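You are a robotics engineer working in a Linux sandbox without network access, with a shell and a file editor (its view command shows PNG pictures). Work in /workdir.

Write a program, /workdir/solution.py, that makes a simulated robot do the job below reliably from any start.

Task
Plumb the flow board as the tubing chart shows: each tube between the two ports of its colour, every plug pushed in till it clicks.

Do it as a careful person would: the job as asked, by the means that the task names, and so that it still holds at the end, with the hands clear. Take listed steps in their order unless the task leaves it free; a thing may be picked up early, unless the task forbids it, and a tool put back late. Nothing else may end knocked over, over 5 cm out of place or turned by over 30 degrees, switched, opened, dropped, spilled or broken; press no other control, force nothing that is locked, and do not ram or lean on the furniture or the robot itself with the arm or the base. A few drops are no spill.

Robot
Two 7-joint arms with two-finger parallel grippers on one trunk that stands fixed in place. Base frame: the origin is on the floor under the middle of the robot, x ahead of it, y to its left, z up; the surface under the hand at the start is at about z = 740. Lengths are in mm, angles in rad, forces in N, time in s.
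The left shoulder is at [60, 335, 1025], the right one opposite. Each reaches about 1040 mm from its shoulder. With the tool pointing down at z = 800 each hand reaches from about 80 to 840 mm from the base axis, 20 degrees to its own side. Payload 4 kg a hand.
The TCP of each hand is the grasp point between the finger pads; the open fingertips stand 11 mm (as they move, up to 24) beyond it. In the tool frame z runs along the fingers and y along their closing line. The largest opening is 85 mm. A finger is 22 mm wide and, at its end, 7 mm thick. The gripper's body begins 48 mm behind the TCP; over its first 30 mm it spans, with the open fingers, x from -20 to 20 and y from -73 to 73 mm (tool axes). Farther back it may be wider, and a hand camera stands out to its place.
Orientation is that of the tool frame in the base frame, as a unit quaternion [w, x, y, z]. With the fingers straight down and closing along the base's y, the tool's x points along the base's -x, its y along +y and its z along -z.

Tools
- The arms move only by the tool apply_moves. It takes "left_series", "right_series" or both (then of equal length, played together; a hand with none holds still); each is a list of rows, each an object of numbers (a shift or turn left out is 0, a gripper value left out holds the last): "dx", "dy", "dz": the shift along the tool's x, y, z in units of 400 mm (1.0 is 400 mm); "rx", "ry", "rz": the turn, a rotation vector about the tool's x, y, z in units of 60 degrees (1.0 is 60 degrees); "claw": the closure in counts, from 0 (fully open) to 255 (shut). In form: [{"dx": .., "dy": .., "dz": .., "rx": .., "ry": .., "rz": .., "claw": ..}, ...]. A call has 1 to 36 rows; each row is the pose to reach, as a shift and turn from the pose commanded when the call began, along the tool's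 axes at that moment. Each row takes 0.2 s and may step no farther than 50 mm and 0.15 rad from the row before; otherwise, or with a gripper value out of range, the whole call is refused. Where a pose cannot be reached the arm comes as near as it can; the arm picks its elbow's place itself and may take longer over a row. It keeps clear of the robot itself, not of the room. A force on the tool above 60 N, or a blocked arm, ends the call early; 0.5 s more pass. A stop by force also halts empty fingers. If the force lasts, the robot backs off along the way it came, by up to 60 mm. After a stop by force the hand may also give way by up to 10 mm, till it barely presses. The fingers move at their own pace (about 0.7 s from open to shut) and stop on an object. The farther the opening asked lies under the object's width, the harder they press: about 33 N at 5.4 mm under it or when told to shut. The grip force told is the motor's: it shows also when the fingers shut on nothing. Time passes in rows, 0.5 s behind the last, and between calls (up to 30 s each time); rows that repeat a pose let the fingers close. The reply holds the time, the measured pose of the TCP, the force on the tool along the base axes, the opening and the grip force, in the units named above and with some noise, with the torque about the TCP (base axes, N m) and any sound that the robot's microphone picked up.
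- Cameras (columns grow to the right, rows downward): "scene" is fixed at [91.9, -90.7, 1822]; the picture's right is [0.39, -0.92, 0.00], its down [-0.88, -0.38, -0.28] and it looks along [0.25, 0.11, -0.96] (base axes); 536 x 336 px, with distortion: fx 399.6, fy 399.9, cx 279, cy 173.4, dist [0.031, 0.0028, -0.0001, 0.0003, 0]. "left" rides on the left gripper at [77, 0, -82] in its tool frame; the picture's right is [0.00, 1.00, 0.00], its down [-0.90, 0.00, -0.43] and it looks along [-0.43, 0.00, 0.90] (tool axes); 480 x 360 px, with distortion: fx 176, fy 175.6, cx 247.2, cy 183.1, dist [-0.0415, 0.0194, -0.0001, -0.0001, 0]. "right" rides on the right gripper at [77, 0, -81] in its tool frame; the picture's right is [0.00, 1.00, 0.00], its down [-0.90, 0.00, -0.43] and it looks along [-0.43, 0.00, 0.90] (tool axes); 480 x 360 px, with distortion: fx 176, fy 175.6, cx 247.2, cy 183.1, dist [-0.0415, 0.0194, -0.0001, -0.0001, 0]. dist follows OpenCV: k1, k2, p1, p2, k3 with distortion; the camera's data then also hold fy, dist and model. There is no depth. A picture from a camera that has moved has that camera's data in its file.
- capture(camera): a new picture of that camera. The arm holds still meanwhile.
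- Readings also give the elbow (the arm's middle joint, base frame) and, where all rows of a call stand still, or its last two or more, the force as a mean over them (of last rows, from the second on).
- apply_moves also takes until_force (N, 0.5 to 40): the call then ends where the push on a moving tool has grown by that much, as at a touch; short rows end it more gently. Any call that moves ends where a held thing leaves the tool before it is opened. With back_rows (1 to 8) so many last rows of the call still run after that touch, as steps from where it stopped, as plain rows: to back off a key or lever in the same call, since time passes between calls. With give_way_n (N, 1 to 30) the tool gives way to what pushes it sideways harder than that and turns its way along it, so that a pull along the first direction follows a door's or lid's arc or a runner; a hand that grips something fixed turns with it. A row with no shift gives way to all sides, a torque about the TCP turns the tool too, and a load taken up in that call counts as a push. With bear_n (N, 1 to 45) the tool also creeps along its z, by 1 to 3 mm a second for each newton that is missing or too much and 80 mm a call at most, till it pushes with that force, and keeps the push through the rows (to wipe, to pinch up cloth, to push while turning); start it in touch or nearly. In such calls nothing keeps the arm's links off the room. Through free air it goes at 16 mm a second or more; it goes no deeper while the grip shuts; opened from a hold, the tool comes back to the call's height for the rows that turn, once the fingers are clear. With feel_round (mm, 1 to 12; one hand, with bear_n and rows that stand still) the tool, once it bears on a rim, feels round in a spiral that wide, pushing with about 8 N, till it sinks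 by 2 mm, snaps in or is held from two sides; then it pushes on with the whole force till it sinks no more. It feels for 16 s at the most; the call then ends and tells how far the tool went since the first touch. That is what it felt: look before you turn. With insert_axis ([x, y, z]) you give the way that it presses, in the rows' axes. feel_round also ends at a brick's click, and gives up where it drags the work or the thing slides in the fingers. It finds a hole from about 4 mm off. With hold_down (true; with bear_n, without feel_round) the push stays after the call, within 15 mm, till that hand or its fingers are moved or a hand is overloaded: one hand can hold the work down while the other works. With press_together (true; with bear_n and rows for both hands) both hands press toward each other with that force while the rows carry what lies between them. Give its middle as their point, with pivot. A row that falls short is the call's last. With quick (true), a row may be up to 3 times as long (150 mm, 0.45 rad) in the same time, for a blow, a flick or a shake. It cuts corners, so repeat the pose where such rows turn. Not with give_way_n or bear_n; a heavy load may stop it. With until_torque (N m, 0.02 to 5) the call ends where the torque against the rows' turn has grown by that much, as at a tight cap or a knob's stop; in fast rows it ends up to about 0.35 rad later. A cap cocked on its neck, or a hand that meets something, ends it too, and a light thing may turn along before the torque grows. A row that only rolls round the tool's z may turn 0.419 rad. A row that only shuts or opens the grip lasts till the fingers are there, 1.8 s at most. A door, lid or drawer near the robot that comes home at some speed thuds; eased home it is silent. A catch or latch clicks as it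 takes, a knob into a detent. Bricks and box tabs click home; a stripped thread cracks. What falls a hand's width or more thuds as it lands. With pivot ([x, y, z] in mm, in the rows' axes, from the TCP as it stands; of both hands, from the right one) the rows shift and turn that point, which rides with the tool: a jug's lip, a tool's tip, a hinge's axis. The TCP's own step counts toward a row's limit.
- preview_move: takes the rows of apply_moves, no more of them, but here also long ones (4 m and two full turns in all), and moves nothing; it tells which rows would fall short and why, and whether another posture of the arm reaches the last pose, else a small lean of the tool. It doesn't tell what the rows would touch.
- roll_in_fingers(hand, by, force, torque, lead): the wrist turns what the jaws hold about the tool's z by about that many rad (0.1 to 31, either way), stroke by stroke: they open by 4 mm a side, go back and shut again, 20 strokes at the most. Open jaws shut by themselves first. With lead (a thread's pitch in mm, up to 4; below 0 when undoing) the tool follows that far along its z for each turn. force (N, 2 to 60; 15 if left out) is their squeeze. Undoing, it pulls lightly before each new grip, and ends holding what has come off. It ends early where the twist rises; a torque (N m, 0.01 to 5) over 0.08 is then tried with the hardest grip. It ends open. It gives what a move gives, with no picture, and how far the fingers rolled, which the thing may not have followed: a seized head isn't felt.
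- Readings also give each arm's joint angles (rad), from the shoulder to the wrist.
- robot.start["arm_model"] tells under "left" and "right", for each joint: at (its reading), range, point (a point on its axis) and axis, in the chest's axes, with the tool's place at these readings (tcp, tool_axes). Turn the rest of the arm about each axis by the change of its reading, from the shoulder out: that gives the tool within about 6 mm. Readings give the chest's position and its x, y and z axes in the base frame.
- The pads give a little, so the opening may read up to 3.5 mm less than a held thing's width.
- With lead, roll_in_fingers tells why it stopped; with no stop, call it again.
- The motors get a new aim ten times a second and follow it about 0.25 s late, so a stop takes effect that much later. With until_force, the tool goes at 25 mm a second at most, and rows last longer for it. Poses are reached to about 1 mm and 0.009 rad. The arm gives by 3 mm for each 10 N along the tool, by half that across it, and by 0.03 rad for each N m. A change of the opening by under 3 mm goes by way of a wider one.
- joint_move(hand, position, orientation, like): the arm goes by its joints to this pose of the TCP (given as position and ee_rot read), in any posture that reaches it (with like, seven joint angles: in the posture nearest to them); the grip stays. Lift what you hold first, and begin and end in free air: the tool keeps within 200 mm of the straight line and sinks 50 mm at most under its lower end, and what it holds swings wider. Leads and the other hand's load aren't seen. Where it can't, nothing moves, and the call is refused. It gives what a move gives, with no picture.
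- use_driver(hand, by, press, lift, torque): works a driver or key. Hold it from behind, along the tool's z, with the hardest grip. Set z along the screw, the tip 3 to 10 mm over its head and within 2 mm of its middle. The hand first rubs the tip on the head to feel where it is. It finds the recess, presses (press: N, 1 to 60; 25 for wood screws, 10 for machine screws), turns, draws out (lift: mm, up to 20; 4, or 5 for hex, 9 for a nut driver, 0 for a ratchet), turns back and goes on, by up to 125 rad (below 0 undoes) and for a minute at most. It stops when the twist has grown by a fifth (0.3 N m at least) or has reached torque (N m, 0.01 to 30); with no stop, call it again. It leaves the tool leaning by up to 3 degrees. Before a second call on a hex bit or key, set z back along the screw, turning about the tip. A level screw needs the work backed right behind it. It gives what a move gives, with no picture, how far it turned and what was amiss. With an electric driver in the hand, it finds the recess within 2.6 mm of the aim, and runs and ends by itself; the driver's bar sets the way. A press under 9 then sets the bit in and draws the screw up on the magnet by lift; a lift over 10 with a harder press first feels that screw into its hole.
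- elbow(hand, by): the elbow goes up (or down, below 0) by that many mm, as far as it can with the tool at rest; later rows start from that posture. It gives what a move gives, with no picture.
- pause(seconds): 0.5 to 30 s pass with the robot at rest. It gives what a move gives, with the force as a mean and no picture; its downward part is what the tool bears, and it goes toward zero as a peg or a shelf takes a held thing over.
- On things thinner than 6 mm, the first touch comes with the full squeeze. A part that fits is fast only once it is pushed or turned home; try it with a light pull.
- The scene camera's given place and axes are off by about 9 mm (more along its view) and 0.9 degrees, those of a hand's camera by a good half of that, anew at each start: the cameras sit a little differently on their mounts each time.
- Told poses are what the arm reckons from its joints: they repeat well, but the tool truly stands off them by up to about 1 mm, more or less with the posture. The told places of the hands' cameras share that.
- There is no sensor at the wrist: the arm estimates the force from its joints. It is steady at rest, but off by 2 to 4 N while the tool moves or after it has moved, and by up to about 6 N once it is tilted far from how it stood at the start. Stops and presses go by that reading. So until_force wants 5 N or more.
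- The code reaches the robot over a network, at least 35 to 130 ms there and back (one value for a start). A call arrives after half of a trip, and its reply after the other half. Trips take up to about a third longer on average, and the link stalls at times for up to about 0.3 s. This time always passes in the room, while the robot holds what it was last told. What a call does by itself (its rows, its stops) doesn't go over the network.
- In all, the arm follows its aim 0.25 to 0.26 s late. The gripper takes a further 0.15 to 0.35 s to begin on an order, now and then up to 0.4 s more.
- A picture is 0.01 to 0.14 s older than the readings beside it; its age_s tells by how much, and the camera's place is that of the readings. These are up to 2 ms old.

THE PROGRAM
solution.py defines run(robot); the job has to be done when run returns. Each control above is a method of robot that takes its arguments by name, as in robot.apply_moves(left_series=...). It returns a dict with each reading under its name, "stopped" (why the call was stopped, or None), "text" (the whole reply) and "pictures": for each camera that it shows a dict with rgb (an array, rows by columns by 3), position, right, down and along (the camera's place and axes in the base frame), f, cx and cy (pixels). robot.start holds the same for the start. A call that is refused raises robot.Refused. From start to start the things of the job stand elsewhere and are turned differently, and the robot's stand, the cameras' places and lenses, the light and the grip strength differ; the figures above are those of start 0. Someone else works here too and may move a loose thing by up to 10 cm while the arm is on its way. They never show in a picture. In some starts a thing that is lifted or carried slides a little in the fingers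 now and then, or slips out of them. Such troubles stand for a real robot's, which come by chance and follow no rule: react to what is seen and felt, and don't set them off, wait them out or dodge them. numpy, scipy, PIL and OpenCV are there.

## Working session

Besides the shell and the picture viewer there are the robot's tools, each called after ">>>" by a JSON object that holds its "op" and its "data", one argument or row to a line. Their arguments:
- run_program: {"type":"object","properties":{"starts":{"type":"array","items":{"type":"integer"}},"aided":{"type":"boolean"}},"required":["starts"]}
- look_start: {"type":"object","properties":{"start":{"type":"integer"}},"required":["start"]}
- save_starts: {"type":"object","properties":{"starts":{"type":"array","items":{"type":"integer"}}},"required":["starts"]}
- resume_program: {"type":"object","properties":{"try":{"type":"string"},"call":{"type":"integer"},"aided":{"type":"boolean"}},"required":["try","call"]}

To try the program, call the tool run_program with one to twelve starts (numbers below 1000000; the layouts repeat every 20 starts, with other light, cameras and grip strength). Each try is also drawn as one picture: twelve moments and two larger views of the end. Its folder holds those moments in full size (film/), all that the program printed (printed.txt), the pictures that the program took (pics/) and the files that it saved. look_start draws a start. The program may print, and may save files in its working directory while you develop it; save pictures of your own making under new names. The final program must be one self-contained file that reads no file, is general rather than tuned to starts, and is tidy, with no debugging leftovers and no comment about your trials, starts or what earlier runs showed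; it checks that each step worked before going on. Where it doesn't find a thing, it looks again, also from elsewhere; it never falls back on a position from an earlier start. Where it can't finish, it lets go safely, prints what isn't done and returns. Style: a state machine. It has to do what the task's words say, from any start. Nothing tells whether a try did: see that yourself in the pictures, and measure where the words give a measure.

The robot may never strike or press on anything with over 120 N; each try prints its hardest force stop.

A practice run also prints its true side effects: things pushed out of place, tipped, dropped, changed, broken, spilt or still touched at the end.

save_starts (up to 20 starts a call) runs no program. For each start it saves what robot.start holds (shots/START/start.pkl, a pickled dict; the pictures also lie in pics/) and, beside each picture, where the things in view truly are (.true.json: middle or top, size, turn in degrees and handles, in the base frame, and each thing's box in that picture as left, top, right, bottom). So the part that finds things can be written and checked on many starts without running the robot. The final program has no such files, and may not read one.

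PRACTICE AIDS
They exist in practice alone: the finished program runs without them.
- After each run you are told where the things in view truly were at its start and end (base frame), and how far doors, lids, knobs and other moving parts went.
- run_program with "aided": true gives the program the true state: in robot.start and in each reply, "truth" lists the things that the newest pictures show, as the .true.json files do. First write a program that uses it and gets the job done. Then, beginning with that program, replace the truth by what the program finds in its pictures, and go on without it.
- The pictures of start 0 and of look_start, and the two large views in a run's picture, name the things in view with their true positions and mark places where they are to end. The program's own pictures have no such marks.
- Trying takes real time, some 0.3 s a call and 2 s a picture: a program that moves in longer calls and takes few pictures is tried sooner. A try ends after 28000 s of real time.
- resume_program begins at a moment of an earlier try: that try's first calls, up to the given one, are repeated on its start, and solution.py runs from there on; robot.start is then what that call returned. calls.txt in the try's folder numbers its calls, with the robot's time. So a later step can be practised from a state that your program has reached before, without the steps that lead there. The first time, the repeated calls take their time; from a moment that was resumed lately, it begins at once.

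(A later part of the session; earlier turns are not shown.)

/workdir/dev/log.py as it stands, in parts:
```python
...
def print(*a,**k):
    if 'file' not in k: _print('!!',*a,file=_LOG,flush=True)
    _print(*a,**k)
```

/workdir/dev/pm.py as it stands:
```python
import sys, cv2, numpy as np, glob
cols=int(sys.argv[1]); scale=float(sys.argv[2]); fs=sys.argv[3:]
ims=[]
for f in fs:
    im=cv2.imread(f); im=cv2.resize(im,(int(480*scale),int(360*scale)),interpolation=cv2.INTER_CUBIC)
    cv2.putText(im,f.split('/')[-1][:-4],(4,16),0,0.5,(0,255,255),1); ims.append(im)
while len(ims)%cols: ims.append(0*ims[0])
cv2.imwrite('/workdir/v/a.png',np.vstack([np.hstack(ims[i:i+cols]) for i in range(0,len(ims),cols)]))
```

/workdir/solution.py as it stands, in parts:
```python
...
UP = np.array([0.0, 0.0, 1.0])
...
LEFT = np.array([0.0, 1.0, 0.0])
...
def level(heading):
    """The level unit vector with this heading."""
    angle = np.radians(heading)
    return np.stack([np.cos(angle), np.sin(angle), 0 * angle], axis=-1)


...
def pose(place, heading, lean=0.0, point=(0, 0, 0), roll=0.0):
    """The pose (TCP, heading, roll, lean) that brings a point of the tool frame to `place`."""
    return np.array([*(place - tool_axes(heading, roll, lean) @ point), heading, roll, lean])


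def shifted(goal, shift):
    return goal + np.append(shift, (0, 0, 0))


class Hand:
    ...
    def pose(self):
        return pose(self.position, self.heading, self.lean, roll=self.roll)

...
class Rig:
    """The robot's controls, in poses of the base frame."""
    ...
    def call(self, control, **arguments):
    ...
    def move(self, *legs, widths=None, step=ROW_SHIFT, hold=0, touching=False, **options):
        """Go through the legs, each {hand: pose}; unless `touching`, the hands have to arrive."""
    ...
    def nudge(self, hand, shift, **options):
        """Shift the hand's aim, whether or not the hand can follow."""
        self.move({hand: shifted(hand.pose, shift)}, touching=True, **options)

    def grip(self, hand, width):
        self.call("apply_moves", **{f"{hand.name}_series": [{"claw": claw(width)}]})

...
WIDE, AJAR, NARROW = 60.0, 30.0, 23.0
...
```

View /workdir/v/a.png

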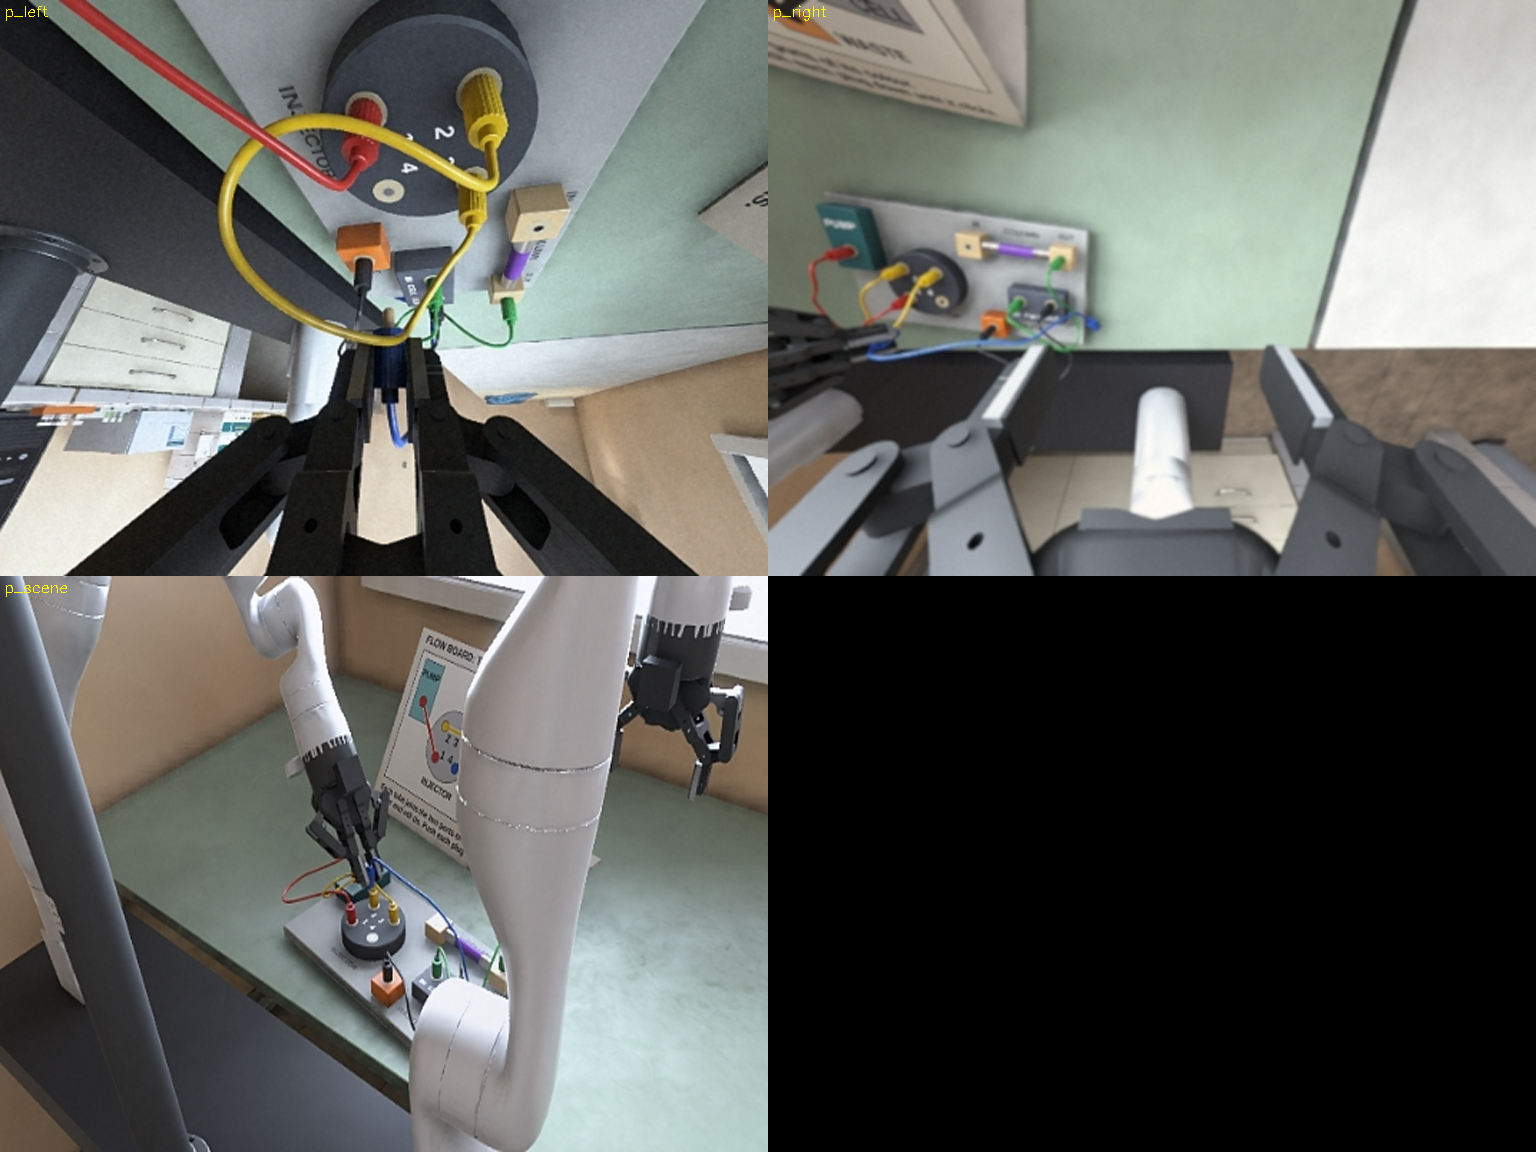

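>>> {"op": "resume_program", "data": {
  "try": "runs/036_start200",
  "call": 417,
  "aided": true
}}

```text
start 200: the program ran to its end; ended at 738 s after 3 calls; force stops 1, the hardest at 166 N; side effects: none; picture: runs/038_start200/film.png
truly, at the start (base frame, mm): red tube middle [447.0, -254.0, 743.0]; red tube plug middle [359.0, -200.0, 747.0], turned 69.0 degrees; red tube plug middle [364.0, -244.0, 747.0], turned 137.0 degrees; yellow tube middle [515.0, -214.0, 743.0]; yellow tube plug middle [484.0, -60.0, 747.0], turned 8.0 degrees; yellow tube plug middle [546.0, -369.0, 747.0], turned -172.0 degrees; blue tube middle [442.0, -314.0, 743.0]; blue tube plug middle [345.0, -321.0, 747.0], turned 111.0 degrees; blue tube plug middle [369.0, -378.0, 747.0], turned 109.0 degrees; green tube middle [369.0, 415.0, 743.0]; green tube plug middle [282.0, 458.0, 747.0], turned 82.0 degrees; green tube plug middle [274.0, 392.0, 747.0], turned 82.0 degrees; black tube middle [392.0, 268.0, 743.0]; black tube plug middle [318.0, 332.0, 747.0], turned 67.0 degrees; black tube plug middle [294.0, 271.0, 747.0], turned 67.0 degrees; tubing chart middle [682.0, 28.0, 873.0], turned -102.0 degrees
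truly, at the end (base frame, mm): red tube middle [327.0, 109.0, 811.0]; red tube plug middle [324.0, 43.0, 796.0], turned -76.0 degrees; red tube plug middle [397.0, 95.0, 795.0], turned 53.0 degrees; yellow tube middle [322.0, 34.0, 828.0]; yellow tube plug middle [371.0, 35.0, 795.0], turned 71.0 degrees; yellow tube plug middle [363.0, -10.0, 796.0], turned -72.0 degrees; blue tube middle [421.0, -134.0, 764.0]; blue tube plug middle [483.0, -3.0, 747.0], turned 26.0 degrees; blue tube plug middle [306.0, -224.0, 759.0], turned -74.0 degrees; green tube middle [314.0, -183.0, 805.0]; green tube plug middle [383.0, -191.0, 795.0], turned -59.0 degrees; green tube plug middle [318.0, -120.0, 795.0], turned 62.0 degrees; black tube middle [255.0, -150.0, 817.0]; black tube plug middle [273.0, -68.0, 796.0], turned 61.0 degrees; black tube plug middle [311.0, -165.0, 795.0], turned -102.0 degrees; flow board middle [346.0, -39.0, 762.0], turned -99.0 degrees
time: 737.9
left_position: [322.3, 9.5, 896.5]
left_ee_rot: [0.2, 0.77, 0.54, -0.276]
left_force: [0.2, -0.3, -0.2]
left_torque: [-0.06, 0.06, -0.02]
left_width: 0.0
left_grasp_force: 0.1
left_joint angles: [0.41, 0.461, 0.037, 2.128, -1.051, 0.85, -0.761]
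left_elbow: [234.0, 260.1, 1402.0]
right_position: [433.3, -328.9, 1070.5]
right_ee_rot: [0.002, 1.0, 0.0, -0.001]
right_force: [-0.5, 0.0, 2.8]
right_torque: [-0.05, -0.1, -0.12]
right_width: 85.2
right_grasp_force: 0.1
right_joint angles: [0.094, 0.154, 0.108, 1.611, -0.014, 1.379, 0.016]
right_elbow: [125.7, -329.1, 1440.0]
right joints allow a turn about the tool's z of: [3.142, -3.142]
chest position: [-0.1, 0.1, 1024.8]
chest axes: [[1.0, 0.0, 0.0001], [0.0, 1.0, 0.0], [-0.0001, 0.0, 1.0]]
heard: thud
stops so far: 1, the hardest at 166 N
stopped in row 2 (left hand): the force on the tool passed its limit at 166 N (the readings are from after the stop); the commanded pose is now the measured one
left [('blue tube', [421.0, -134.0, 764.0]), ('blue tube plug', [483.0, -3.0, 747.0]), ('blue tube plug', [308.0, -224.0, 759.0]), ('flow board', [346.0, -39.0, 762.0])]
right [('blue tube', [421.0, -134.0, 764.0]), ('blue tube plug', [483.0, -3.0, 747.0]), ('blue tube plug', [307.0, -223.0, 759.0]), ('flow board', [346.0, -39.0, 762.0])]
scene [('blue tube', [421.0, -134.0, 764.0]), ('blue tube plug', [483.0, -3.0, 747.0]), ('blue tube plug', [306.0, -224.0, 759.0]), ('flow board', [346.0, -39.0, 762.0])]
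```

```bash
cd /workdir; cat > dev/probe3.py <<'E'

def run(robot):
    rig = Rig(robot); L, R = rig.hands
    def snap(tag):
        for cam in ("left", "right"):
            r = rig.call("capture", camera=cam)
            cv2.imwrite(f"p_{tag}_{cam[0]}.png", r["pictures"][cam]["rgb"][..., ::-1])
        print(tag, R.pose.round(), r.get("right_force"), {k: v for k, v in rig.heard.items() if k != "None"}, [(t["centre"]) for t in r["truth"] if "blue" in t["name"] or "board" in t["name"]])
    print(L.pose.round())
    snap("0")
    rig.grip(R, AJAR)
    for k in range(4):
        rig.nudge(R, -25 * R.axes[:, 2]); snap(f"{k+1}")
    for k in range(3):
        rig.nudge(R, (-40 * LEFT + 80 * UP) / 3); snap(f"{k+5}")
E
cat final_v8.py dev/probe3.py > solution.py
```

```text
(no output)
```

>>> {"op": "resume_program", "data": {
  "try": "runs/036_start200",
  "call": 372,
  "aided": true
}}

```text
start 200: the program ran to its end; ended at 683 s after 24 calls; force stops 0; side effects: flow red tube b is still touched; picture: runs/039_start200/film.png
truly, at the start (base frame, mm): red tube middle [447.0, -254.0, 743.0]; red tube plug middle [359.0, -200.0, 747.0], turned 69.0 degrees; red tube plug middle [364.0, -244.0, 747.0], turned 137.0 degrees; yellow tube middle [515.0, -214.0, 743.0]; yellow tube plug middle [484.0, -60.0, 747.0], turned 8.0 degrees; yellow tube plug middle [546.0, -369.0, 747.0], turned -172.0 degrees; blue tube middle [442.0, -314.0, 743.0]; blue tube plug middle [345.0, -321.0, 747.0], turned 111.0 degrees; blue tube plug middle [369.0, -378.0, 747.0], turned 109.0 degrees; green tube middle [369.0, 415.0, 743.0]; green tube plug middle [282.0, 458.0, 747.0], turned 82.0 degrees; green tube plug middle [274.0, 392.0, 747.0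], turned 82.0 degrees; black tube middle [392.0, 268.0, 743.0]; black tube plug middle [318.0, 332.0, 747.0], turned 67.0 degrees; black tube plug middle [294.0, 271.0, 747.0], turned 67.0 degrees; tubing chart middle [682.0, 28.0, 873.0], turned -102.0 degrees
truly, at the end (base frame, mm): red tube middle [284.0, 167.0, 879.0]; red tube plug middle [326.0, 61.0, 795.0], turned -77.0 degrees; red tube plug middle [300.0, 279.0, 879.0], turned 53.0 degrees; yellow tube middle [331.0, 65.0, 819.0]; yellow tube plug middle [371.0, 54.0, 795.0], turned 71.0 degrees; yellow tube plug middle [365.0, 8.0, 795.0], turned -76.0 degrees; blue tube middle [319.0, -106.0, 843.0]; blue tube plug middle [319.0, 15.0, 798.0], turned 87.0 degrees; green tube middle [308.0, -164.0, 824.0]; green tube plug middle [384.0, -173.0, 795.0], turned -59.0 degrees; green tube plug middle [319.0, -102.0, 795.0], turned 62.0 degrees; black tube middle [252.0, -132.0, 838.0]; black tube plug middle [274.0, -49.0, 796.0], turned 61.0 degrees; black tube plug middle [312.0, -147.0, 795.0], turned -102.0 degrees; flow board middle [347.0, -20.0, 762.0], turned -99.0 degrees; tubing chart middle [682.0, 28.0, 873.0], turned -102.0 degrees
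[302. 287. 898.  70.   0.  39.]
0 [304. 101. 814. -70.  -0.  41.] None {} [[337.0, -3.0, 843.0], [297.0, 72.0, 795.0], [390.0, 21.0, 795.0], [330.0, 41.0, 762.0]]
1 [310.  86. 831. -70.   0.  41.] None {} [[340.0, -2.0, 847.0], [297.0, 71.0, 795.0], [390.0, 21.0, 795.0], [330.0, 41.0, 762.0]]
2 [315.  70. 849. -70.   0.  41.] None {} [[347.0, -5.0, 852.0], [297.0, 71.0, 795.0], [390.0, 20.0, 795.0], [330.0, 41.0, 762.0]]
3 [317.  60. 867. -70.   0.  42.] None {} [[351.0, -16.0, 857.0], [298.0, 69.0, 796.0], [390.0, 19.0, 795.0], [330.0, 41.0, 762.0]]
4 [320.  50. 882. -69.  -0.  44.] None {} [[356.0, -30.0, 863.0], [303.0, 56.0, 796.0], [393.0, 4.0, 796.0], [334.0, 28.0, 762.0]]
5 [322.  35. 908. -69.  -0.  46.] None {} [[361.0, -54.0, 875.0], [316.0, 25.0, 797.0], [401.0, -36.0, 797.0], [344.0, -6.0, 763.0]]
6 [324.  16. 942. -70.   0.  43.] None {'pop': 1} [[316.0, -105.0, 846.0], [319.0, 15.0, 798.0], [296.0, -200.0, 760.0], [347.0, -20.0, 762.0]]
7 [324.   3. 969. -70.   0.  41.] None {'pop': 1} [[319.0, -106.0, 843.0], [319.0, 15.0, 798.0], [307.0, -202.0, 757.0], [347.0, -20.0, 762.0]]
```

```bash
cd /workdir; cd runs/039_start200; python ../../dev/pm.py 3 1.3 p_0_l.png p_2_l.png p_4_l.png p_0_r.png p_2_r.png p_4_r.png; ls film
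```

```text
00_0s.png
01_29s.png
02_63s.png
03_98s.png
04_129s.png
05_163s.png
06_222s.png
07_280s.png
08_350s.png
09_444s.png
10_584s.png
11_683s.png
```

View /workdir/v/a.png

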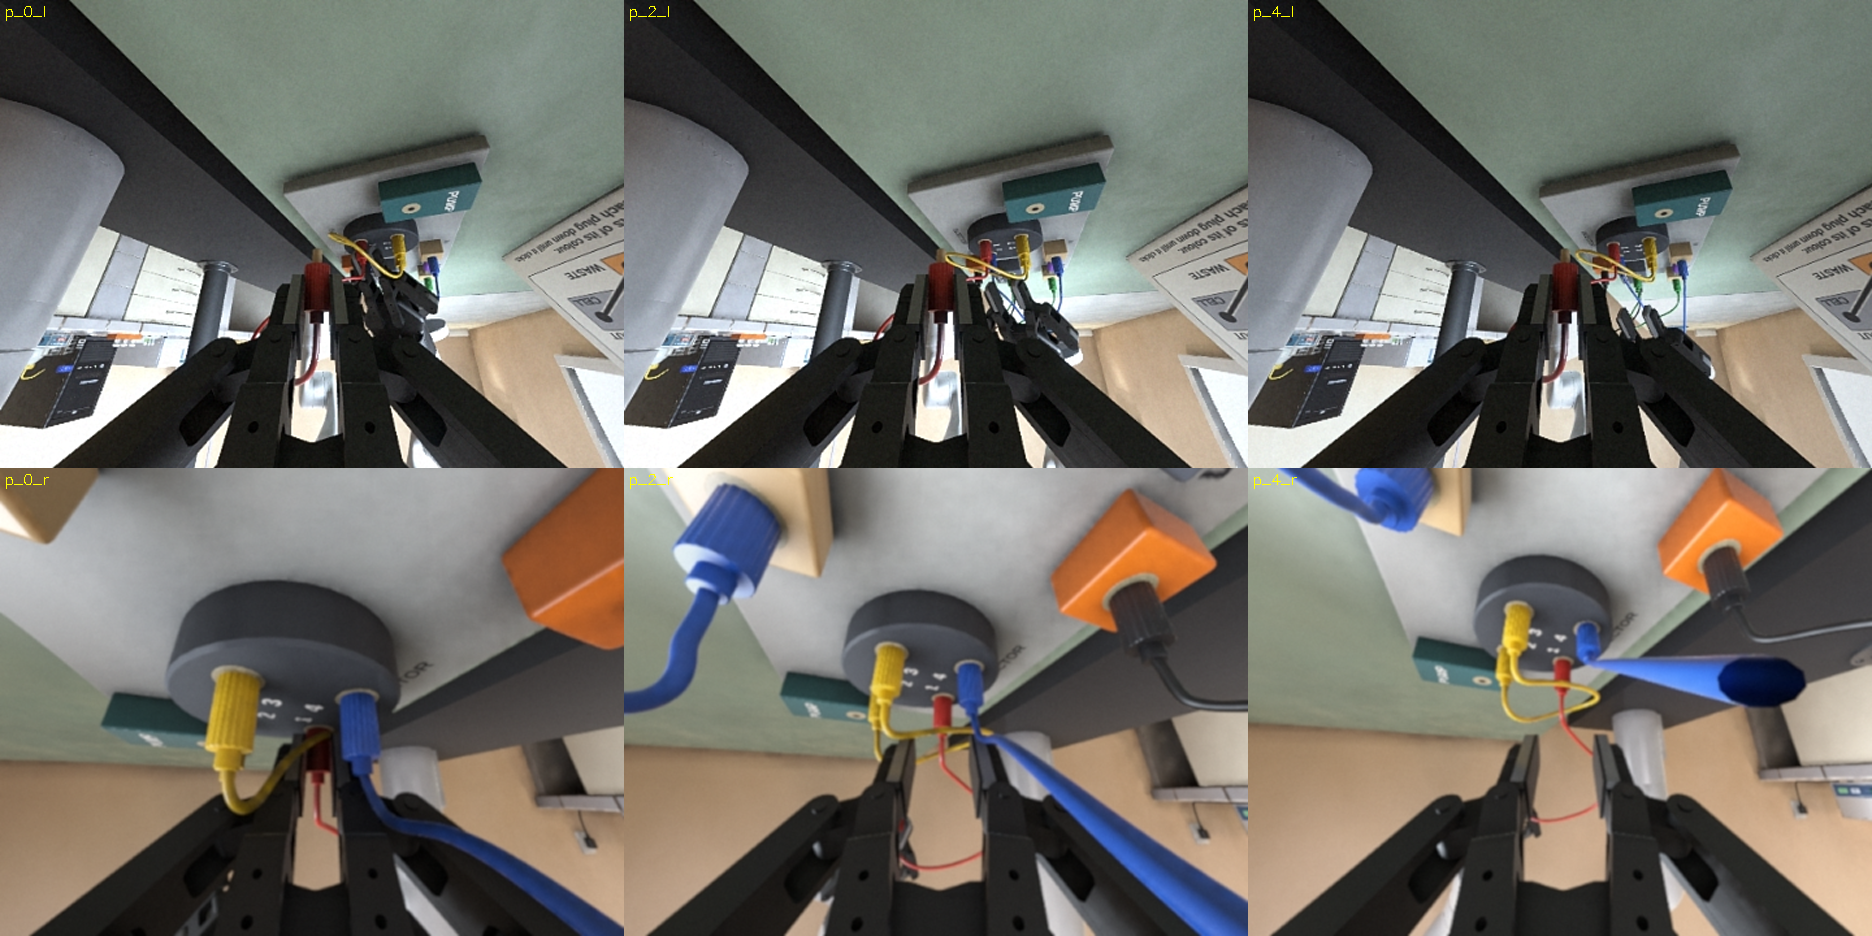

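```bash
cd /workdir; cat > dev/probe4.py <<'E'

def run(robot):
    rig = Rig(robot); L, R = rig.hands
    orig = rig.call
    def call(control, **a):
        r = orig(control, **a)
        if control == "apply_moves": print("   ", r["time"], R.pose.round(), r["right_force"], r["right_torque"], r["stopped"])
        return r
    rig.call = call
    def snap(tag):
        for cam in ("left", "right"):
            r = rig.call("capture", camera=cam)
            cv2.imwrite(f"p_{tag}_{cam[0]}.png", r["pictures"][cam]["rgb"][..., ::-1])
        print(tag, R.pose.round(), {k: v for k, v in rig.heard.items() if k != "None"}, [(t["centre"]) for t in r["truth"] if "blue" in t["name"] or "board" in t["name"]])
    rig.grip(R, AJAR)
    start = R.pose; back = -R.axes[:, 2]; inward = -level(R.heading)
    def go(steps, **o):
        rig.move(*({R: shifted(start, s)} for s in np.cumsum(steps, axis=0)), step=30, touching=True, **o)
    go([100 * back, -40 * LEFT + 80 * UP], until_force=6); snap("1")
    go([30 * back]); snap("2")
    go([30 * back + 100 * inward + 20 * UP], until_force=6); snap("3")
    go([30 * back + 100 * inward + 70 * UP], until_force=6); snap("4")
    go([30 * back + 100 * inward + 140 * UP], until_force=6); snap("5")
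    go([30 * back + 160 * UP - 70 * LEFT], until_force=6); snap("6")
E
cat final_v8.py dev/probe4.py > solution.py
```

```text
(no output)
```

>>> {"op": "resume_program", "data": {
  "try": "runs/036_start200",
  "call": 372,
  "aided": true
}}

```text
start 200: the program ran to its end; ended at 700 s after 19 calls; force stops 0; side effects: flow red tube b is still touched; picture: runs/040_start200/film.png
truly, at the start (base frame, mm): red tube middle [447.0, -254.0, 743.0]; red tube plug middle [359.0, -200.0, 747.0], turned 69.0 degrees; red tube plug middle [364.0, -244.0, 747.0], turned 137.0 degrees; yellow tube middle [515.0, -214.0, 743.0]; yellow tube plug middle [484.0, -60.0, 747.0], turned 8.0 degrees; yellow tube plug middle [546.0, -369.0, 747.0], turned -172.0 degrees; blue tube middle [442.0, -314.0, 743.0]; blue tube plug middle [345.0, -321.0, 747.0], turned 111.0 degrees; blue tube plug middle [369.0, -378.0, 747.0], turned 109.0 degrees; green tube middle [369.0, 415.0, 743.0]; green tube plug middle [282.0, 458.0, 747.0], turned 82.0 degrees; green tube plug middle [274.0, 392.0, 747.0], turned 82.0 degrees; black tube middle [392.0, 268.0, 743.0]; black tube plug middle [318.0, 332.0, 747.0], turned 67.0 degrees; black tube plug middle [294.0, 271.0, 747.0], turned 67.0 degrees; tubing chart middle [682.0, 28.0, 873.0], turned -102.0 degrees
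truly, at the end (base frame, mm): red tube middle [257.0, 200.0, 887.0]; red tube plug middle [298.0, 118.0, 795.0], turned -69.0 degrees; red tube plug middle [300.0, 279.0, 879.0], turned 52.0 degrees; yellow tube middle [302.0, 123.0, 819.0]; yellow tube plug middle [344.0, 118.0, 795.0], turned 79.0 degrees; yellow tube plug middle [344.0, 72.0, 795.0], turned -68.0 degrees; blue tube middle [342.0, -5.0, 855.0]; blue tube plug middle [298.0, 71.0, 796.0], turned 95.0 degrees; blue tube plug middle [390.0, 20.0, 795.0], turned -88.0 degrees; green tube middle [320.0, -115.0, 853.0]; green tube plug middle [390.0, -105.0, 795.0], turned -51.0 degrees; green tube plug middle [315.0, -44.0, 795.0], turned 70.0 degrees; black tube middle [262.0, -78.0, 863.0]; black tube plug middle [262.0, 1.0, 796.0], turned 70.0 degrees; black tube plug middle [315.0, -89.0, 795.0], turned -93.0 degrees; flow board middle [330.0, 41.0, 762.0], turned -90.0 degrees
    676.0 [304. 102. 814. -70.  -0.  41.] [-1.5, -0.4, 1.0] [0.02, -0.21, -0.26] None
    679.6 [318.  64. 861. -70.  -0.  42.] [-1.5, 3.6, -1.6] [0.14, 0.15, -0.01] stopped in row 3 (right hand): the force on the tool changed by as much as was asked; the commanded pose now lies on the row's line, as far along as the tool got
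1 [318.  64. 861. -70.  -0.  42.] {} [[350.0, -12.0, 856.0], [298.0, 70.0, 796.0], [390.0, 19.0, 795.0], [330.0, 41.0, 762.0]]
    680.8 [312.  81. 835. -70.   0.  41.] [0.0, -2.0, 1.5] [0.09, -0.09, -0.05] None
2 [312.  81. 835. -70.   0.  41.] {} [[344.0, -4.0, 857.0], [298.0, 71.0, 796.0], [390.0, 20.0, 795.0], [330.0, 41.0, 762.0]]
    685.8 [276. 177. 857. -70.   0.  41.] [0.8, -1.3, -0.5] [0.23, 0.01, -0.06] None
3 [276. 177. 857. -70.   0.  41.] {} [[342.0, -5.0, 855.0], [298.0, 71.0, 796.0], [390.0, 20.0, 795.0], [330.0, 41.0, 762.0]]
    688.6 [277. 177. 906. -70.  -0.  41.] [-0.4, -1.5, -0.9] [0.24, -0.07, -0.14] None
4 [277. 177. 906. -70.  -0.  41.] {} [[342.0, -5.0, 855.0], [298.0, 71.0, 796.0], [390.0, 20.0, 795.0], [330.0, 41.0, 762.0]]
    692.2 [276. 177. 977. -70.  -0.  41.] [-0.5, -2.7, -0.4] [0.35, -0.21, -0.26] None
5 [276. 177. 977. -70.  -0.  41.] {} [[342.0, -5.0, 855.0], [298.0, 71.0, 796.0], [390.0, 20.0, 795.0], [330.0, 41.0, 762.0]]
    699.8 [310.  12. 995. -70.   0.  42.] [-0.2, -0.5, -0.6] [0.02, 0.04, -0.04] None
6 [310.  12. 995. -70.   0.  42.] {} [[342.0, -5.0, 855.0], [298.0, 71.0, 796.0], [390.0, 20.0, 795.0], [330.0, 41.0, 762.0]]
```

```bash
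cd /workdir; cat dev/log.py; grep -l "held thing left" runs/*/printed.txt | wc -l; for f in $(grep -l "held thing left" runs/0[23]*/printed.txt); do echo "== $f"; grep -A2 "held thing left" $f | cut -c1-230 | head -12; done | head -150
```

```text
# ---- dev logging
import pickle as _pk, time as _tm
_LOG=open('log.txt','w'); _T0=_tm.time(); _ST={}; _N=[0]; _CAPS={}
def say(*a):
    with np.printoptions(precision=2,suppress=True,linewidth=200): print('   #',*a,file=_LOG,flush=True)
_call=Rig.call
def _logged(self,control,**kw):
    if not _ST: _ST.update({k:v for k,v in self.robot.start.items() if k!='pictures'})
    _N[0]+=1
    try: rep=_call(self,control,**kw)
    except Setback as e:
        print(_N[0],'REFUSED',e,file=_LOG,flush=True); raise
    _ST.update({k:v for k,v in rep.items() if k!='pictures'})
    head='%d t%.1f r%.0f %s'%(_N[0],_ST['time'],_tm.time()-_T0,control.replace('apply_',''))
    if control=='capture':
        c=kw['camera']; pic=rep['pictures'][c]; h=[x for x in self.hands if x.name==c]
        name='c%03d_%s'%(_N[0],c)
        d=dict(pic={k:v for k,v in pic.items() if k!='rgb'},png=cv2.imencode('.png',pic['rgb'][...,::-1])[1],state={k:v for k,v in _ST.items() if k!='arm_model'})
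        if h: d.update(mount=h[0].mount,gains=h[0].gains,board=h[0].board and (*h[0].board.origin,h[0].board.yaw),plug=h[0].plug and (h[0].plug.middle,h[0].plug.axis))
        j=_JOB[0]; d.update(colour=getattr(j,'colour',None),chart=j.chart and (*j.chart.origin,j.chart.yaw),step=_JOB[1])
        _pk.dump(d,open(name+'.pkl','wb')); print(head,name,file=_LOG,flush=True)
    else:
        hs=[h for h in self.hands if h.name+'_series' in kw or kw.get('hand')==h.name]
        extra=[x for x in rep['text'].split('\n') if not x.startswith(('left_','right_','chest','time','left joints','right joints'))]
        opts={k:v for k,v in kw.items() if k in('until_force','bear_n','feel_round','seconds')}
        print(head,*['| %s %s h%.0f r%.0f l%.0f F%s w%.1f g%.0f q%s'%(h.name[0].upper(),h.position.tolist(),h.heading,h.roll,h.lean,np.round(_ST[h.name+'_force']).astype(int).tolist(),h.width,_ST[h.name+'_grasp_force'],np.round(_ST[h.name+'_joint angles'],1).tolist()) for h in hs],opts or '',extra or '',file=_LOG,flush=True)
    return rep
Rig.call=_logged
_JOB=[None,None]
def _snap(job):
    def fr(f): return f and (*f.origin,f.yaw)
    def enc(v):
        if isinstance(v,Frame): return ('F',fr(v))
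        if isinstance(v,Plug): return ('P',(v.middle,v.axis,v.score))
        if isinstance(v,Hand): return ('H',v.name)
        if isinstance(v,State): return ('S',v.name)
        if isinstance(v,Counter): return ('C',[((k[0],k[1].name) if isinstance(k,tuple) else k,n) for k,n in v.items()])
        if isinstance(v,list): return ('L',[enc(x) for x in v])
        return ('V',v)
    return dict(heard=dict(job.rig.heard),job={k:enc(v) for k,v in vars(job).items() if k not in('rig','hands')},hands=[{k:enc(v) for k,v in vars(h).items()} for h in job.rig.hands])
def _restore(job,snap):
    def dec(e):
        t,v=e
        return Counter({(k[0],State[k[1]]) if isinstance(k,tuple) else k:n for k,n in v}) if t=='C' else State[v] if t=='S' else Frame(*v) if t=='F' else Plug(*v) if t=='P' else job.rig.hands[v=='right'] if t=='H' else [dec(x) for x in v] if t=='L' else v
    for k,e in snap['job'].items(): setattr(job,k,dec(e))
    job.rig.heard=Counter(snap.get('heard') or dict(snap=len(job.seated)))
    for h,d in zip(job.rig.hands,snap['hands']):
        for k,e in d.items(): setattr(h,k,dec(e))
_SNAPS={}
_step=Job.step
def _lstep(self,state):
    _JOB[:]=self,state.name
    if _RESUME and not _SNAPS:
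        import base64
        snap=_pk.loads(base64.b64decode(_RESUME)); _restore(self,snap); state=State[snap['state']]; _N[0]=snap['n']; _JOB[1]=state.name
    _SNAPS[_N[0]]=dict(_snap(self),state=state.name,n=_N[0]); _pk.dump(_SNAPS,open('snaps.pkl','wb'))
    print('==',state.name,getattr(self,'colour',None),'after call',_N[0],file=_LOG,flush=True)
    if _STOP(self,state): return State.DONE
    return _step(self,state)
Job.step=_lstep
_print=print
def print(*a,**k):
    if 'file' not in k: _print('!!',*a,file=_LOG,flush=True)
    _print(*a,**k)
4
== runs/024_start21/printed.txt
plug_in (black): the right hand didn't arrive: stopped in row 18 (left hand): the held thing left the tool; the commanded pose is now the measured one
pick_up (yellow): the plug slipped from the right hand
All tubes are plumbed as the chart shows.
== runs/035_start139/printed.txt
plug_in (red): the right hand didn't arrive: stopped in row 11 (left hand): the held thing left the tool; the commanded pose is now the measured one
All tubes are plumbed as the chart shows.
== runs/036_start200/printed.txt
unplug (blue): the left hand didn't arrive: stopped in row 9 (left hand): the held thing left the tool; the commanded pose is now the measured one
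recover (blue): the right hand didn't arrive: stopped in row 2 (left hand): the force on the tool passed its limit at 166 N (the readings are from after the stop); the commanded pose is now the measured one
pick_up (blue): the left hand shut to 0.0 mm, not on a plug
== runs/037_start200/printed.txt
stopped in row 9 (left hand): the held thing left the tool; the commanded pose is now the measured one
left [('blue tube', [308.0, -126.0, 858.0]), ('blue tube plug', [319.0, -3.0, 877.0]), ('blue tube plug', [256.0, -217.0, 752.0]), ('flow board', [346.0, -39.0, 762.0])]
right [('blue tube', [308.0, -126.0, 858.0]), ('blue tube plug', [319.0, -3.0, 877.0]), ('blue tube plug', [256.0, -217.0, 752.0]), ('flow board', [346.0, -39.0, 762.0])]
```

```bash
cd /workdir; grep -l "held thing left" runs/*/log.txt | wc -l; for f in $(grep -l "held thing left" runs/*/log.txt); do echo "== $f"; grep -A3 "^[0-9].*held thing left" $f | grep -v "^   #" | sed -E 's/ q\[[^]]*\]//g; s/; the commanded.*//; s/ r[0-9]+ / /' | cut -c1-210 | head -5; done | head -90; grep -h "passed its limit" runs/0[123]*/log.txt | grep -v "^!!" | sed -E 's/ q\[[^]]*\]//g' | cut -c1-250
```

```text
13
== runs/020_start1/log.txt
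187 t297.8 moves | L [456.5, 148.6, 944.6] h70 r-0 l48 F[1, 2, -1] w13.9 g36 | R [457.9, -40.8, 896.0] h-70 r-0 l42 F[4, 0, 0] w0.0 g26  ['stopped in row 12 (right hand): the held thing left the tool
!! plug_in (blue): the plug slipped from the right hand
== runs/021_start0/log.txt
261 t424.9 moves | R [407.0, -231.5, 923.2] h-176 r-0 l-30 F[-1, -2, -1] w0.0 g24  ['heard: thud', 'stopped in row 11 (right hand): the held thing left the tool
!! pick_up (red): the plug slipped from the right hand
== RECOVER red after call 261
262 t425.7 moves | L [331.4, 330.5, 1069.9] h-0 r-0 l-0 F[-1, 0, -1] w85.2 g0  
== runs/022_start6/log.txt
264 t451.1 moves | R [391.2, 10.1, 810.0] h-70 r0 l44 F[0, 1, 1] w0.0 g24 {'bear_n': 12, 'feel_round': 5} ['the right tool went since the first touch: [1.3, -1.3, -10.9]', 'stopped in row 4 (right hand): the he
!! plug_in (yellow): the plug slipped from the right hand
== RECOVER yellow after call 264
265 t452.6 moves | R [391.0, 10.1, 810.4] h-70 r0 l43 F[-1, 2, 1] w30.0 g0  
== runs/024_start20/log.txt
65 t118.7 moves | L [332.3, 90.1, 1056.0] h73 r-0 l39 F[4, 2, -1] w13.6 g29 | R [329.6, -79.3, 975.6] h-72 r0 l40 F[0, 0, -2] w0.0 g22  ['stopped in row 21 (right hand): the held thing left the tool
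!! plug_in (black): the plug slipped from the right hand
== RECOVER black after call 65
66 t120.1 moves | R [329.3, -79.2, 975.7] h-72 r0 l40 F[-2, 0, -1] w29.9 g0  
== runs/024_start21/log.txt
92 t161.3 moves | L [405.5, 5.8, 1011.6] h76 r4 l46 F[0, 0, -1] w0.0 g19 | R [393.4, -123.2, 1086.9] h-78 r0 l29 F[0, 1, 1] w14.0 g26  ['stopped in row 18 (left hand): the held thing left the tool
!! plug_in (black): the right hand didn't arrive: stopped in row 18 (left hand): the held thing left the tool
== RECOVER black after call 92
93 t162.7 moves | L [405.4, 6.0, 1011.6] h76 r4 l46 F[-1, 1, -1] w30.0 g0  
--
== runs/029_start31/log.txt
341 t572.6 moves | R [334.1, 62.4, 813.9] h-70 r0 l40 F[2, 0, -1] w13.6 g32  ['stopped in row 1 (right hand): the held thing left the tool
342 t573.5 moves | R [334.0, 62.3, 813.8] h-70 r0 l40 F[2, -2, 4] w13.6 g32  
== runs/031_start62/log.txt
122 t233.3 moves | L [474.7, 8.3, 1102.8] h77 r-0 l32 F[2, -1, -2] w13.6 g30 | R [475.6, -140.0, 977.9] h-75 r1 l41 F[-2, -1, 1] w0.0 g24  ['stopped in row 18 (right hand): the held thing left the tool
!! plug_in (green): the plug slipped from the right hand
== RECOVER green after call 122
123 t234.7 moves | R [475.1, -139.2, 978.4] h-75 r1 l41 F[-1, -1, 1] w29.9 g0  
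== runs/031_start72/log.txt
307 t570.7 moves | R [485.0, -235.0, 931.9] h-152 r-0 l-29 F[1, -1, 3] w0.0 g16  ['stopped in row 11 (right hand): the held thing left the tool
!! pick_up (red): the plug slipped from the right hand
== RECOVER red after call 307
308 t571.5 moves | L [480.1, 326.7, 1070.1] h-0 r-0 l0 F[1, -2, 1] w85.1 g0  
== runs/031_start75/log.txt
156 t292.5 moves | R [327.9, -340.1, 899.1] h-186 r-0 l-34 F[-1, -1, -2] w0.0 g32  ['stopped in row 10 (right hand): the held thing left the tool
!! pick_up (blue): the plug slipped from the right hand
== RECOVER blue after call 156
157 t293.3 moves | L [432.6, 345.0, 1069.5] h0 r-0 l-0 F[-4, 0, 3] w85.1 g0  
== runs/031_start78/log.txt
49 t108.2 moves | L [431.5, 309.0, 1041.0] h149 r0 l-10 F[0, 0, 0] w0.0 g28  ['heard: thud', 'stopped in row 18 (left hand): the held thing left the tool
!! pick_up (black): the plug slipped from the left hand
== RECOVER black after call 49
50 t109.5 moves | L [432.2, 307.6, 1040.5] h148 r0 l-11 F[0, -1, 0] w29.9 g0  
== runs/035_start132/log.txt
102 t172.5 moves | L [570.8, 378.0, 978.9] h140 r-0 l-20 F[0, -1, 4] w0.0 g22  ['heard: thud', 'stopped in row 13 (left hand): the held thing left the tool
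!! pick_up (green): the plug slipped from the left hand
== RECOVER green after call 102
103 t173.9 moves | L [570.2, 377.5, 974.6] h140 r0 l-21 F[1, -1, 2] w29.9 g0  
== runs/035_start133/log.txt
64 t122.3 moves | L [366.9, 41.8, 897.6] h70 r-0 l41 F[0, 1, 0] w13.7 g40 | R [362.7, -143.6, 848.0] h-70 r-0 l40 F[0, 2, 1] w0.0 g30  ['stopped in row 13 (right hand): the held thing left the tool
!! plug_in (black): the plug slipped from the right hand
== RECOVER black after call 64
65 t123.5 moves | R [362.6, -143.5, 848.0] h-70 r-0 l40 F[0, 2, 1] w30.0 g0  
== runs/035_start139/log.txt
297 t496.6 moves | L [426.8, 296.2, 1002.7] h70 r-0 l41 F[-1, 0, 0] w0.0 g17 | R [429.2, 110.4, 952.9] h-70 r-0 l42 F[1, 1, -3] w13.7 g22  ['stopped in row 11 (left hand): the held thing left the tool
!! plug_in (red): the right hand didn't arrive: stopped in row 11 (left hand): the held thing left the tool
== RECOVER red after call 297
298 t497.9 moves | L [426.7, 296.1, 1002.8] h70 r-0 l41 F[-1, 0, -1] w30.0 g0  
2 t94.2 r8 moves | L [391.5, -40.8, 1089.6] h58 l10 F[1, 1, 2] w29.6 g21 | R [373.2, -199.8, 1107.4] h39 l-31 F[-1, 0, 1] w0.0 g0  ['heard: thud', 'stops so far: 1, the hardest at 60 N', 'stopped in row 9 (left hand): the force on the tool passed its
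```

```bash
cd /workdir; grep -B9 -A6 "^341 " runs/029_start31/log.txt | sed -E 's/ q\[[^]]*\]//g' | cut -c1-200; cat > dev/probe5.py <<'E'

def run(robot):
    rig = Rig(robot); L, R = rig.hands
    def show(tag, r):
        c = rig.call("capture", camera="left")
        cv2.imwrite(f"p_{tag}.png", c["pictures"]["left"]["rgb"][..., ::-1])
        print(tag, r["time"], L.pose.round(), r["left_force"], r["left_width"], r["left_grasp_force"], r["stopped"], r.get("heard"), [(t["centre"]) for t in c["truth"] if "blue" in t["name"]])
    for k in range(5):
        show(f"{k}", rig.call("apply_moves", right_series=[{"claw": 0}]))
E
cat final_v8.py dev/probe5.py > solution.py
```

```text
333 t557.8 r18 moves | L [395.1, 145.6, 812.7] h70 r0 l40 F[-1, 0, 0] w29.6 g0  
334 t560.0 r20 moves | L [416.8, 246.3, 969.5] h70 r0 l40 F[0, -2, -2] w29.6 g0  
335 t562.9 r21 moves | L [428.6, 275.1, 1070.5] h-0 r0 l0 F[1, -1, 0] w29.6 g0  
336 t566.5 r24 moves | R [344.1, 34.7, 834.6] h-70 r-0 l40 F[2, -1, 2] w29.9 g0  
337 t569.4 r32 moves | R [333.9, 62.4, 813.5] h-70 r0 l40 F[2, 0, 0] w29.9 g0 {'until_force': 12} 
338 t570.2 r34 moves | R [334.0, 62.4, 813.5] h-70 r0 l40 F[2, 0, 0] w29.9 g0 {'until_force': 12} 
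339 t570.2 r35 capture c339_right
   # 176.0
340 t571.8 r39 moves | R [334.1, 62.3, 814.0] h-70 r0 l40 F[1, 1, -1] w13.9 g32  
341 t572.6 r42 moves | R [334.1, 62.4, 813.9] h-70 r0 l40 F[2, 0, -1] w13.6 g32  ['stopped in row 1 (right hand): the held thing left the tool; the commanded pose is now the measured one']
   # press [  0.19   0.23 -10.08] 3.3999999999999773
342 t573.5 r44 moves | R [334.0, 62.3, 813.8] h-70 r0 l40 F[2, -2, 4] w13.6 g32  
   # press [  0.13   0.21 -10.17] 6.7999999999999545
343 t574.5 r47 moves | R [334.0, 62.3, 813.1] h-70 r0 l41 F[0, -2, 13] w13.6 g32  
   # press [  0.01   0.6  -10.75] 9.600000000000023
   # pushed [  0.01   0.6  -10.75] 0
```

>>> {"op": "resume_program", "data": {
  "try": "runs/036_start200",
  "call": 415,
  "aided": true
}}

```text
start 200: the program ran to its end; ended at 741 s after 10 calls; force stops 1, the hardest at 166 N; side effects: none; picture: runs/041_start200/film.png
truly, at the start (base frame, mm): red tube middle [447.0, -254.0, 743.0]; red tube plug middle [359.0, -200.0, 747.0], turned 69.0 degrees; red tube plug middle [364.0, -244.0, 747.0], turned 137.0 degrees; yellow tube middle [515.0, -214.0, 743.0]; yellow tube plug middle [484.0, -60.0, 747.0], turned 8.0 degrees; yellow tube plug middle [546.0, -369.0, 747.0], turned -172.0 degrees; blue tube middle [442.0, -314.0, 743.0]; blue tube plug middle [345.0, -321.0, 747.0], turned 111.0 degrees; blue tube plug middle [369.0, -378.0, 747.0], turned 109.0 degrees; green tube middle [369.0, 415.0, 743.0]; green tube plug middle [282.0, 458.0, 747.0], turned 82.0 degrees; green tube plug middle [274.0, 392.0, 747.0], turned 82.0 degrees; black tube middle [392.0, 268.0, 743.0]; black tube plug middle [318.0, 332.0, 747.0], turned 67.0 degrees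; black tube plug middle [294.0, 271.0, 747.0], turned 67.0 degrees; tubing chart middle [682.0, 28.0, 873.0], turned -102.0 degrees
truly, at the end (base frame, mm): red tube middle [327.0, 109.0, 811.0]; red tube plug middle [324.0, 43.0, 796.0], turned -76.0 degrees; red tube plug middle [397.0, 95.0, 795.0], turned 53.0 degrees; yellow tube middle [322.0, 34.0, 828.0]; yellow tube plug middle [371.0, 35.0, 795.0], turned 71.0 degrees; yellow tube plug middle [363.0, -10.0, 796.0], turned -72.0 degrees; blue tube middle [421.0, -134.0, 765.0]; blue tube plug middle [483.0, -3.0, 747.0], turned 26.0 degrees; blue tube plug middle [305.0, -223.0, 760.0], turned -71.0 degrees; green tube middle [314.0, -183.0, 805.0]; green tube plug middle [383.0, -191.0, 795.0], turned -59.0 degrees; green tube plug middle [318.0, -120.0, 795.0], turned 62.0 degrees; black tube middle [254.0, -150.0, 817.0]; black tube plug middle [273.0, -68.0, 796.0], turned 61.0 degrees; black tube plug middle [311.0, -165.0, 795.0], turned -102.0 degrees; flow board middle [346.0, -39.0, 762.0], turned -99.0 degrees
0 736.7 [322.   5. 893.  70.  -0.  40.] [0.9, -0.7, -2.3] 13.7 26.9 None None [[308.0, -126.0, 858.0], [319.0, -3.0, 877.0], [256.0, -217.0, 752.0]]
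1 737.9 [322.  10. 896.  70.  -0.  40.] [0.2, -0.3, -0.2] 0.0 0.2 stopped in row 1 (left hand): the force on the tool passed its limit at 166 N (the readings are from after the stop); the commanded pose is now the measured one thud [[421.0, -134.0, 764.0], [483.0, -3.0, 747.0], [308.0, -224.0, 759.0]]
2 738.8 [323.  10. 896.  70.  -1.  40.] [-0.3, -0.6, -0.3] 0.0 0.1 None None [[421.0, -134.0, 765.0], [483.0, -3.0, 747.0], [305.0, -223.0, 760.0]]
3 739.7 [323.  10. 896.  70.  -1.  40.] [-0.6, -0.5, -0.2] 0.0 0.1 None None [[421.0, -134.0, 765.0], [483.0, -3.0, 747.0], [305.0, -223.0, 760.0]]
4 740.6 [323.  10. 896.  70.  -1.  40.] [-0.9, -0.7, -0.3] 0.0 0.1 None None [[421.0, -134.0, 765.0], [483.0, -3.0, 747.0], [305.0, -223.0, 760.0]]
```

```bash
cd /workdir; sed -i 's/    for k in range(5):/    show("o", rig.call("apply_moves", left_series=[{"claw": claw(AJAR)}]))\n    for k in range(3):/' dev/probe5.py; cat final_v8.py dev/probe5.py > solution.py
```

```text
(no output)
```

>>> {"op": "resume_program", "data": {
  "try": "runs/036_start200",
  "call": 415,
  "aided": true
}}

```text
start 200: the program ran to its end; ended at 740 s after 8 calls; force stops 0; side effects: none; picture: runs/042_start200/film.png
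truly, at the start (base frame, mm): red tube middle [447.0, -254.0, 743.0]; red tube plug middle [359.0, -200.0, 747.0], turned 69.0 degrees; red tube plug middle [364.0, -244.0, 747.0], turned 137.0 degrees; yellow tube middle [515.0, -214.0, 743.0]; yellow tube plug middle [484.0, -60.0, 747.0], turned 8.0 degrees; yellow tube plug middle [546.0, -369.0, 747.0], turned -172.0 degrees; blue tube middle [442.0, -314.0, 743.0]; blue tube plug middle [345.0, -321.0, 747.0], turned 111.0 degrees; blue tube plug middle [369.0, -378.0, 747.0], turned 109.0 degrees; green tube middle [369.0, 415.0, 743.0]; green tube plug middle [282.0, 458.0, 747.0], turned 82.0 degrees; green tube plug middle [274.0, 392.0, 747.0], turned 82.0 degrees; black tube middle [392.0, 268.0, 743.0]; black tube plug middle [318.0, 332.0, 747.0], turned 67.0 degrees; black tube plug middle [294.0, 271.0, 747.0], turned 67.0 degrees; tubing chart middle [682.0, 28.0, 873.0], turned -102.0 degrees
truly, at the end (base frame, mm): red tube middle [327.0, 109.0, 811.0]; red tube plug middle [324.0, 43.0, 796.0], turned -76.0 degrees; red tube plug middle [397.0, 95.0, 795.0], turned 53.0 degrees; yellow tube middle [322.0, 34.0, 827.0]; yellow tube plug middle [371.0, 35.0, 795.0], turned 71.0 degrees; yellow tube plug middle [363.0, -10.0, 797.0], turned -72.0 degrees; blue tube middle [339.0, -159.0, 793.0]; blue tube plug middle [304.0, -49.0, 768.0], turned 74.0 degrees; blue tube plug middle [256.0, -220.0, 749.0], turned 135.0 degrees; green tube middle [307.0, -188.0, 821.0]; green tube plug middle [383.0, -191.0, 795.0], turned -59.0 degrees; green tube plug middle [318.0, -120.0, 795.0], turned 62.0 degrees; black tube middle [251.0, -150.0, 833.0]; black tube plug middle [273.0, -68.0, 796.0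], turned 61.0 degrees; black tube plug middle [311.0, -165.0, 795.0], turned -102.0 degrees; flow board middle [346.0, -39.0, 762.0], turned -99.0 degrees
o 737.5 [322.   5. 893.  70.  -0.  40.] [-0.1, -0.8, -0.2] 30.4 0.1 None thud [[339.0, -159.0, 793.0], [304.0, -49.0, 768.0], [256.0, -220.0, 749.0]]
0 738.4 [322.   5. 893.  70.  -0.  40.] [-0.2, -0.7, -0.1] 30.4 0.0 None None [[339.0, -159.0, 793.0], [304.0, -49.0, 768.0], [256.0, -220.0, 749.0]]
1 739.3 [322.   5. 893.  70.  -0.  40.] [-0.2, -0.7, -0.2] 30.4 0.0 None None [[339.0, -159.0, 793.0], [304.0, -49.0, 768.0], [256.0, -220.0, 749.0]]
2 740.2 [322.   5. 893.  70.  -0.  40.] [-0.6, -0.6, -0.2] 30.4 0.1 None None [[339.0, -159.0, 793.0], [304.0, -49.0, 768.0], [256.0, -220.0, 749.0]]
```

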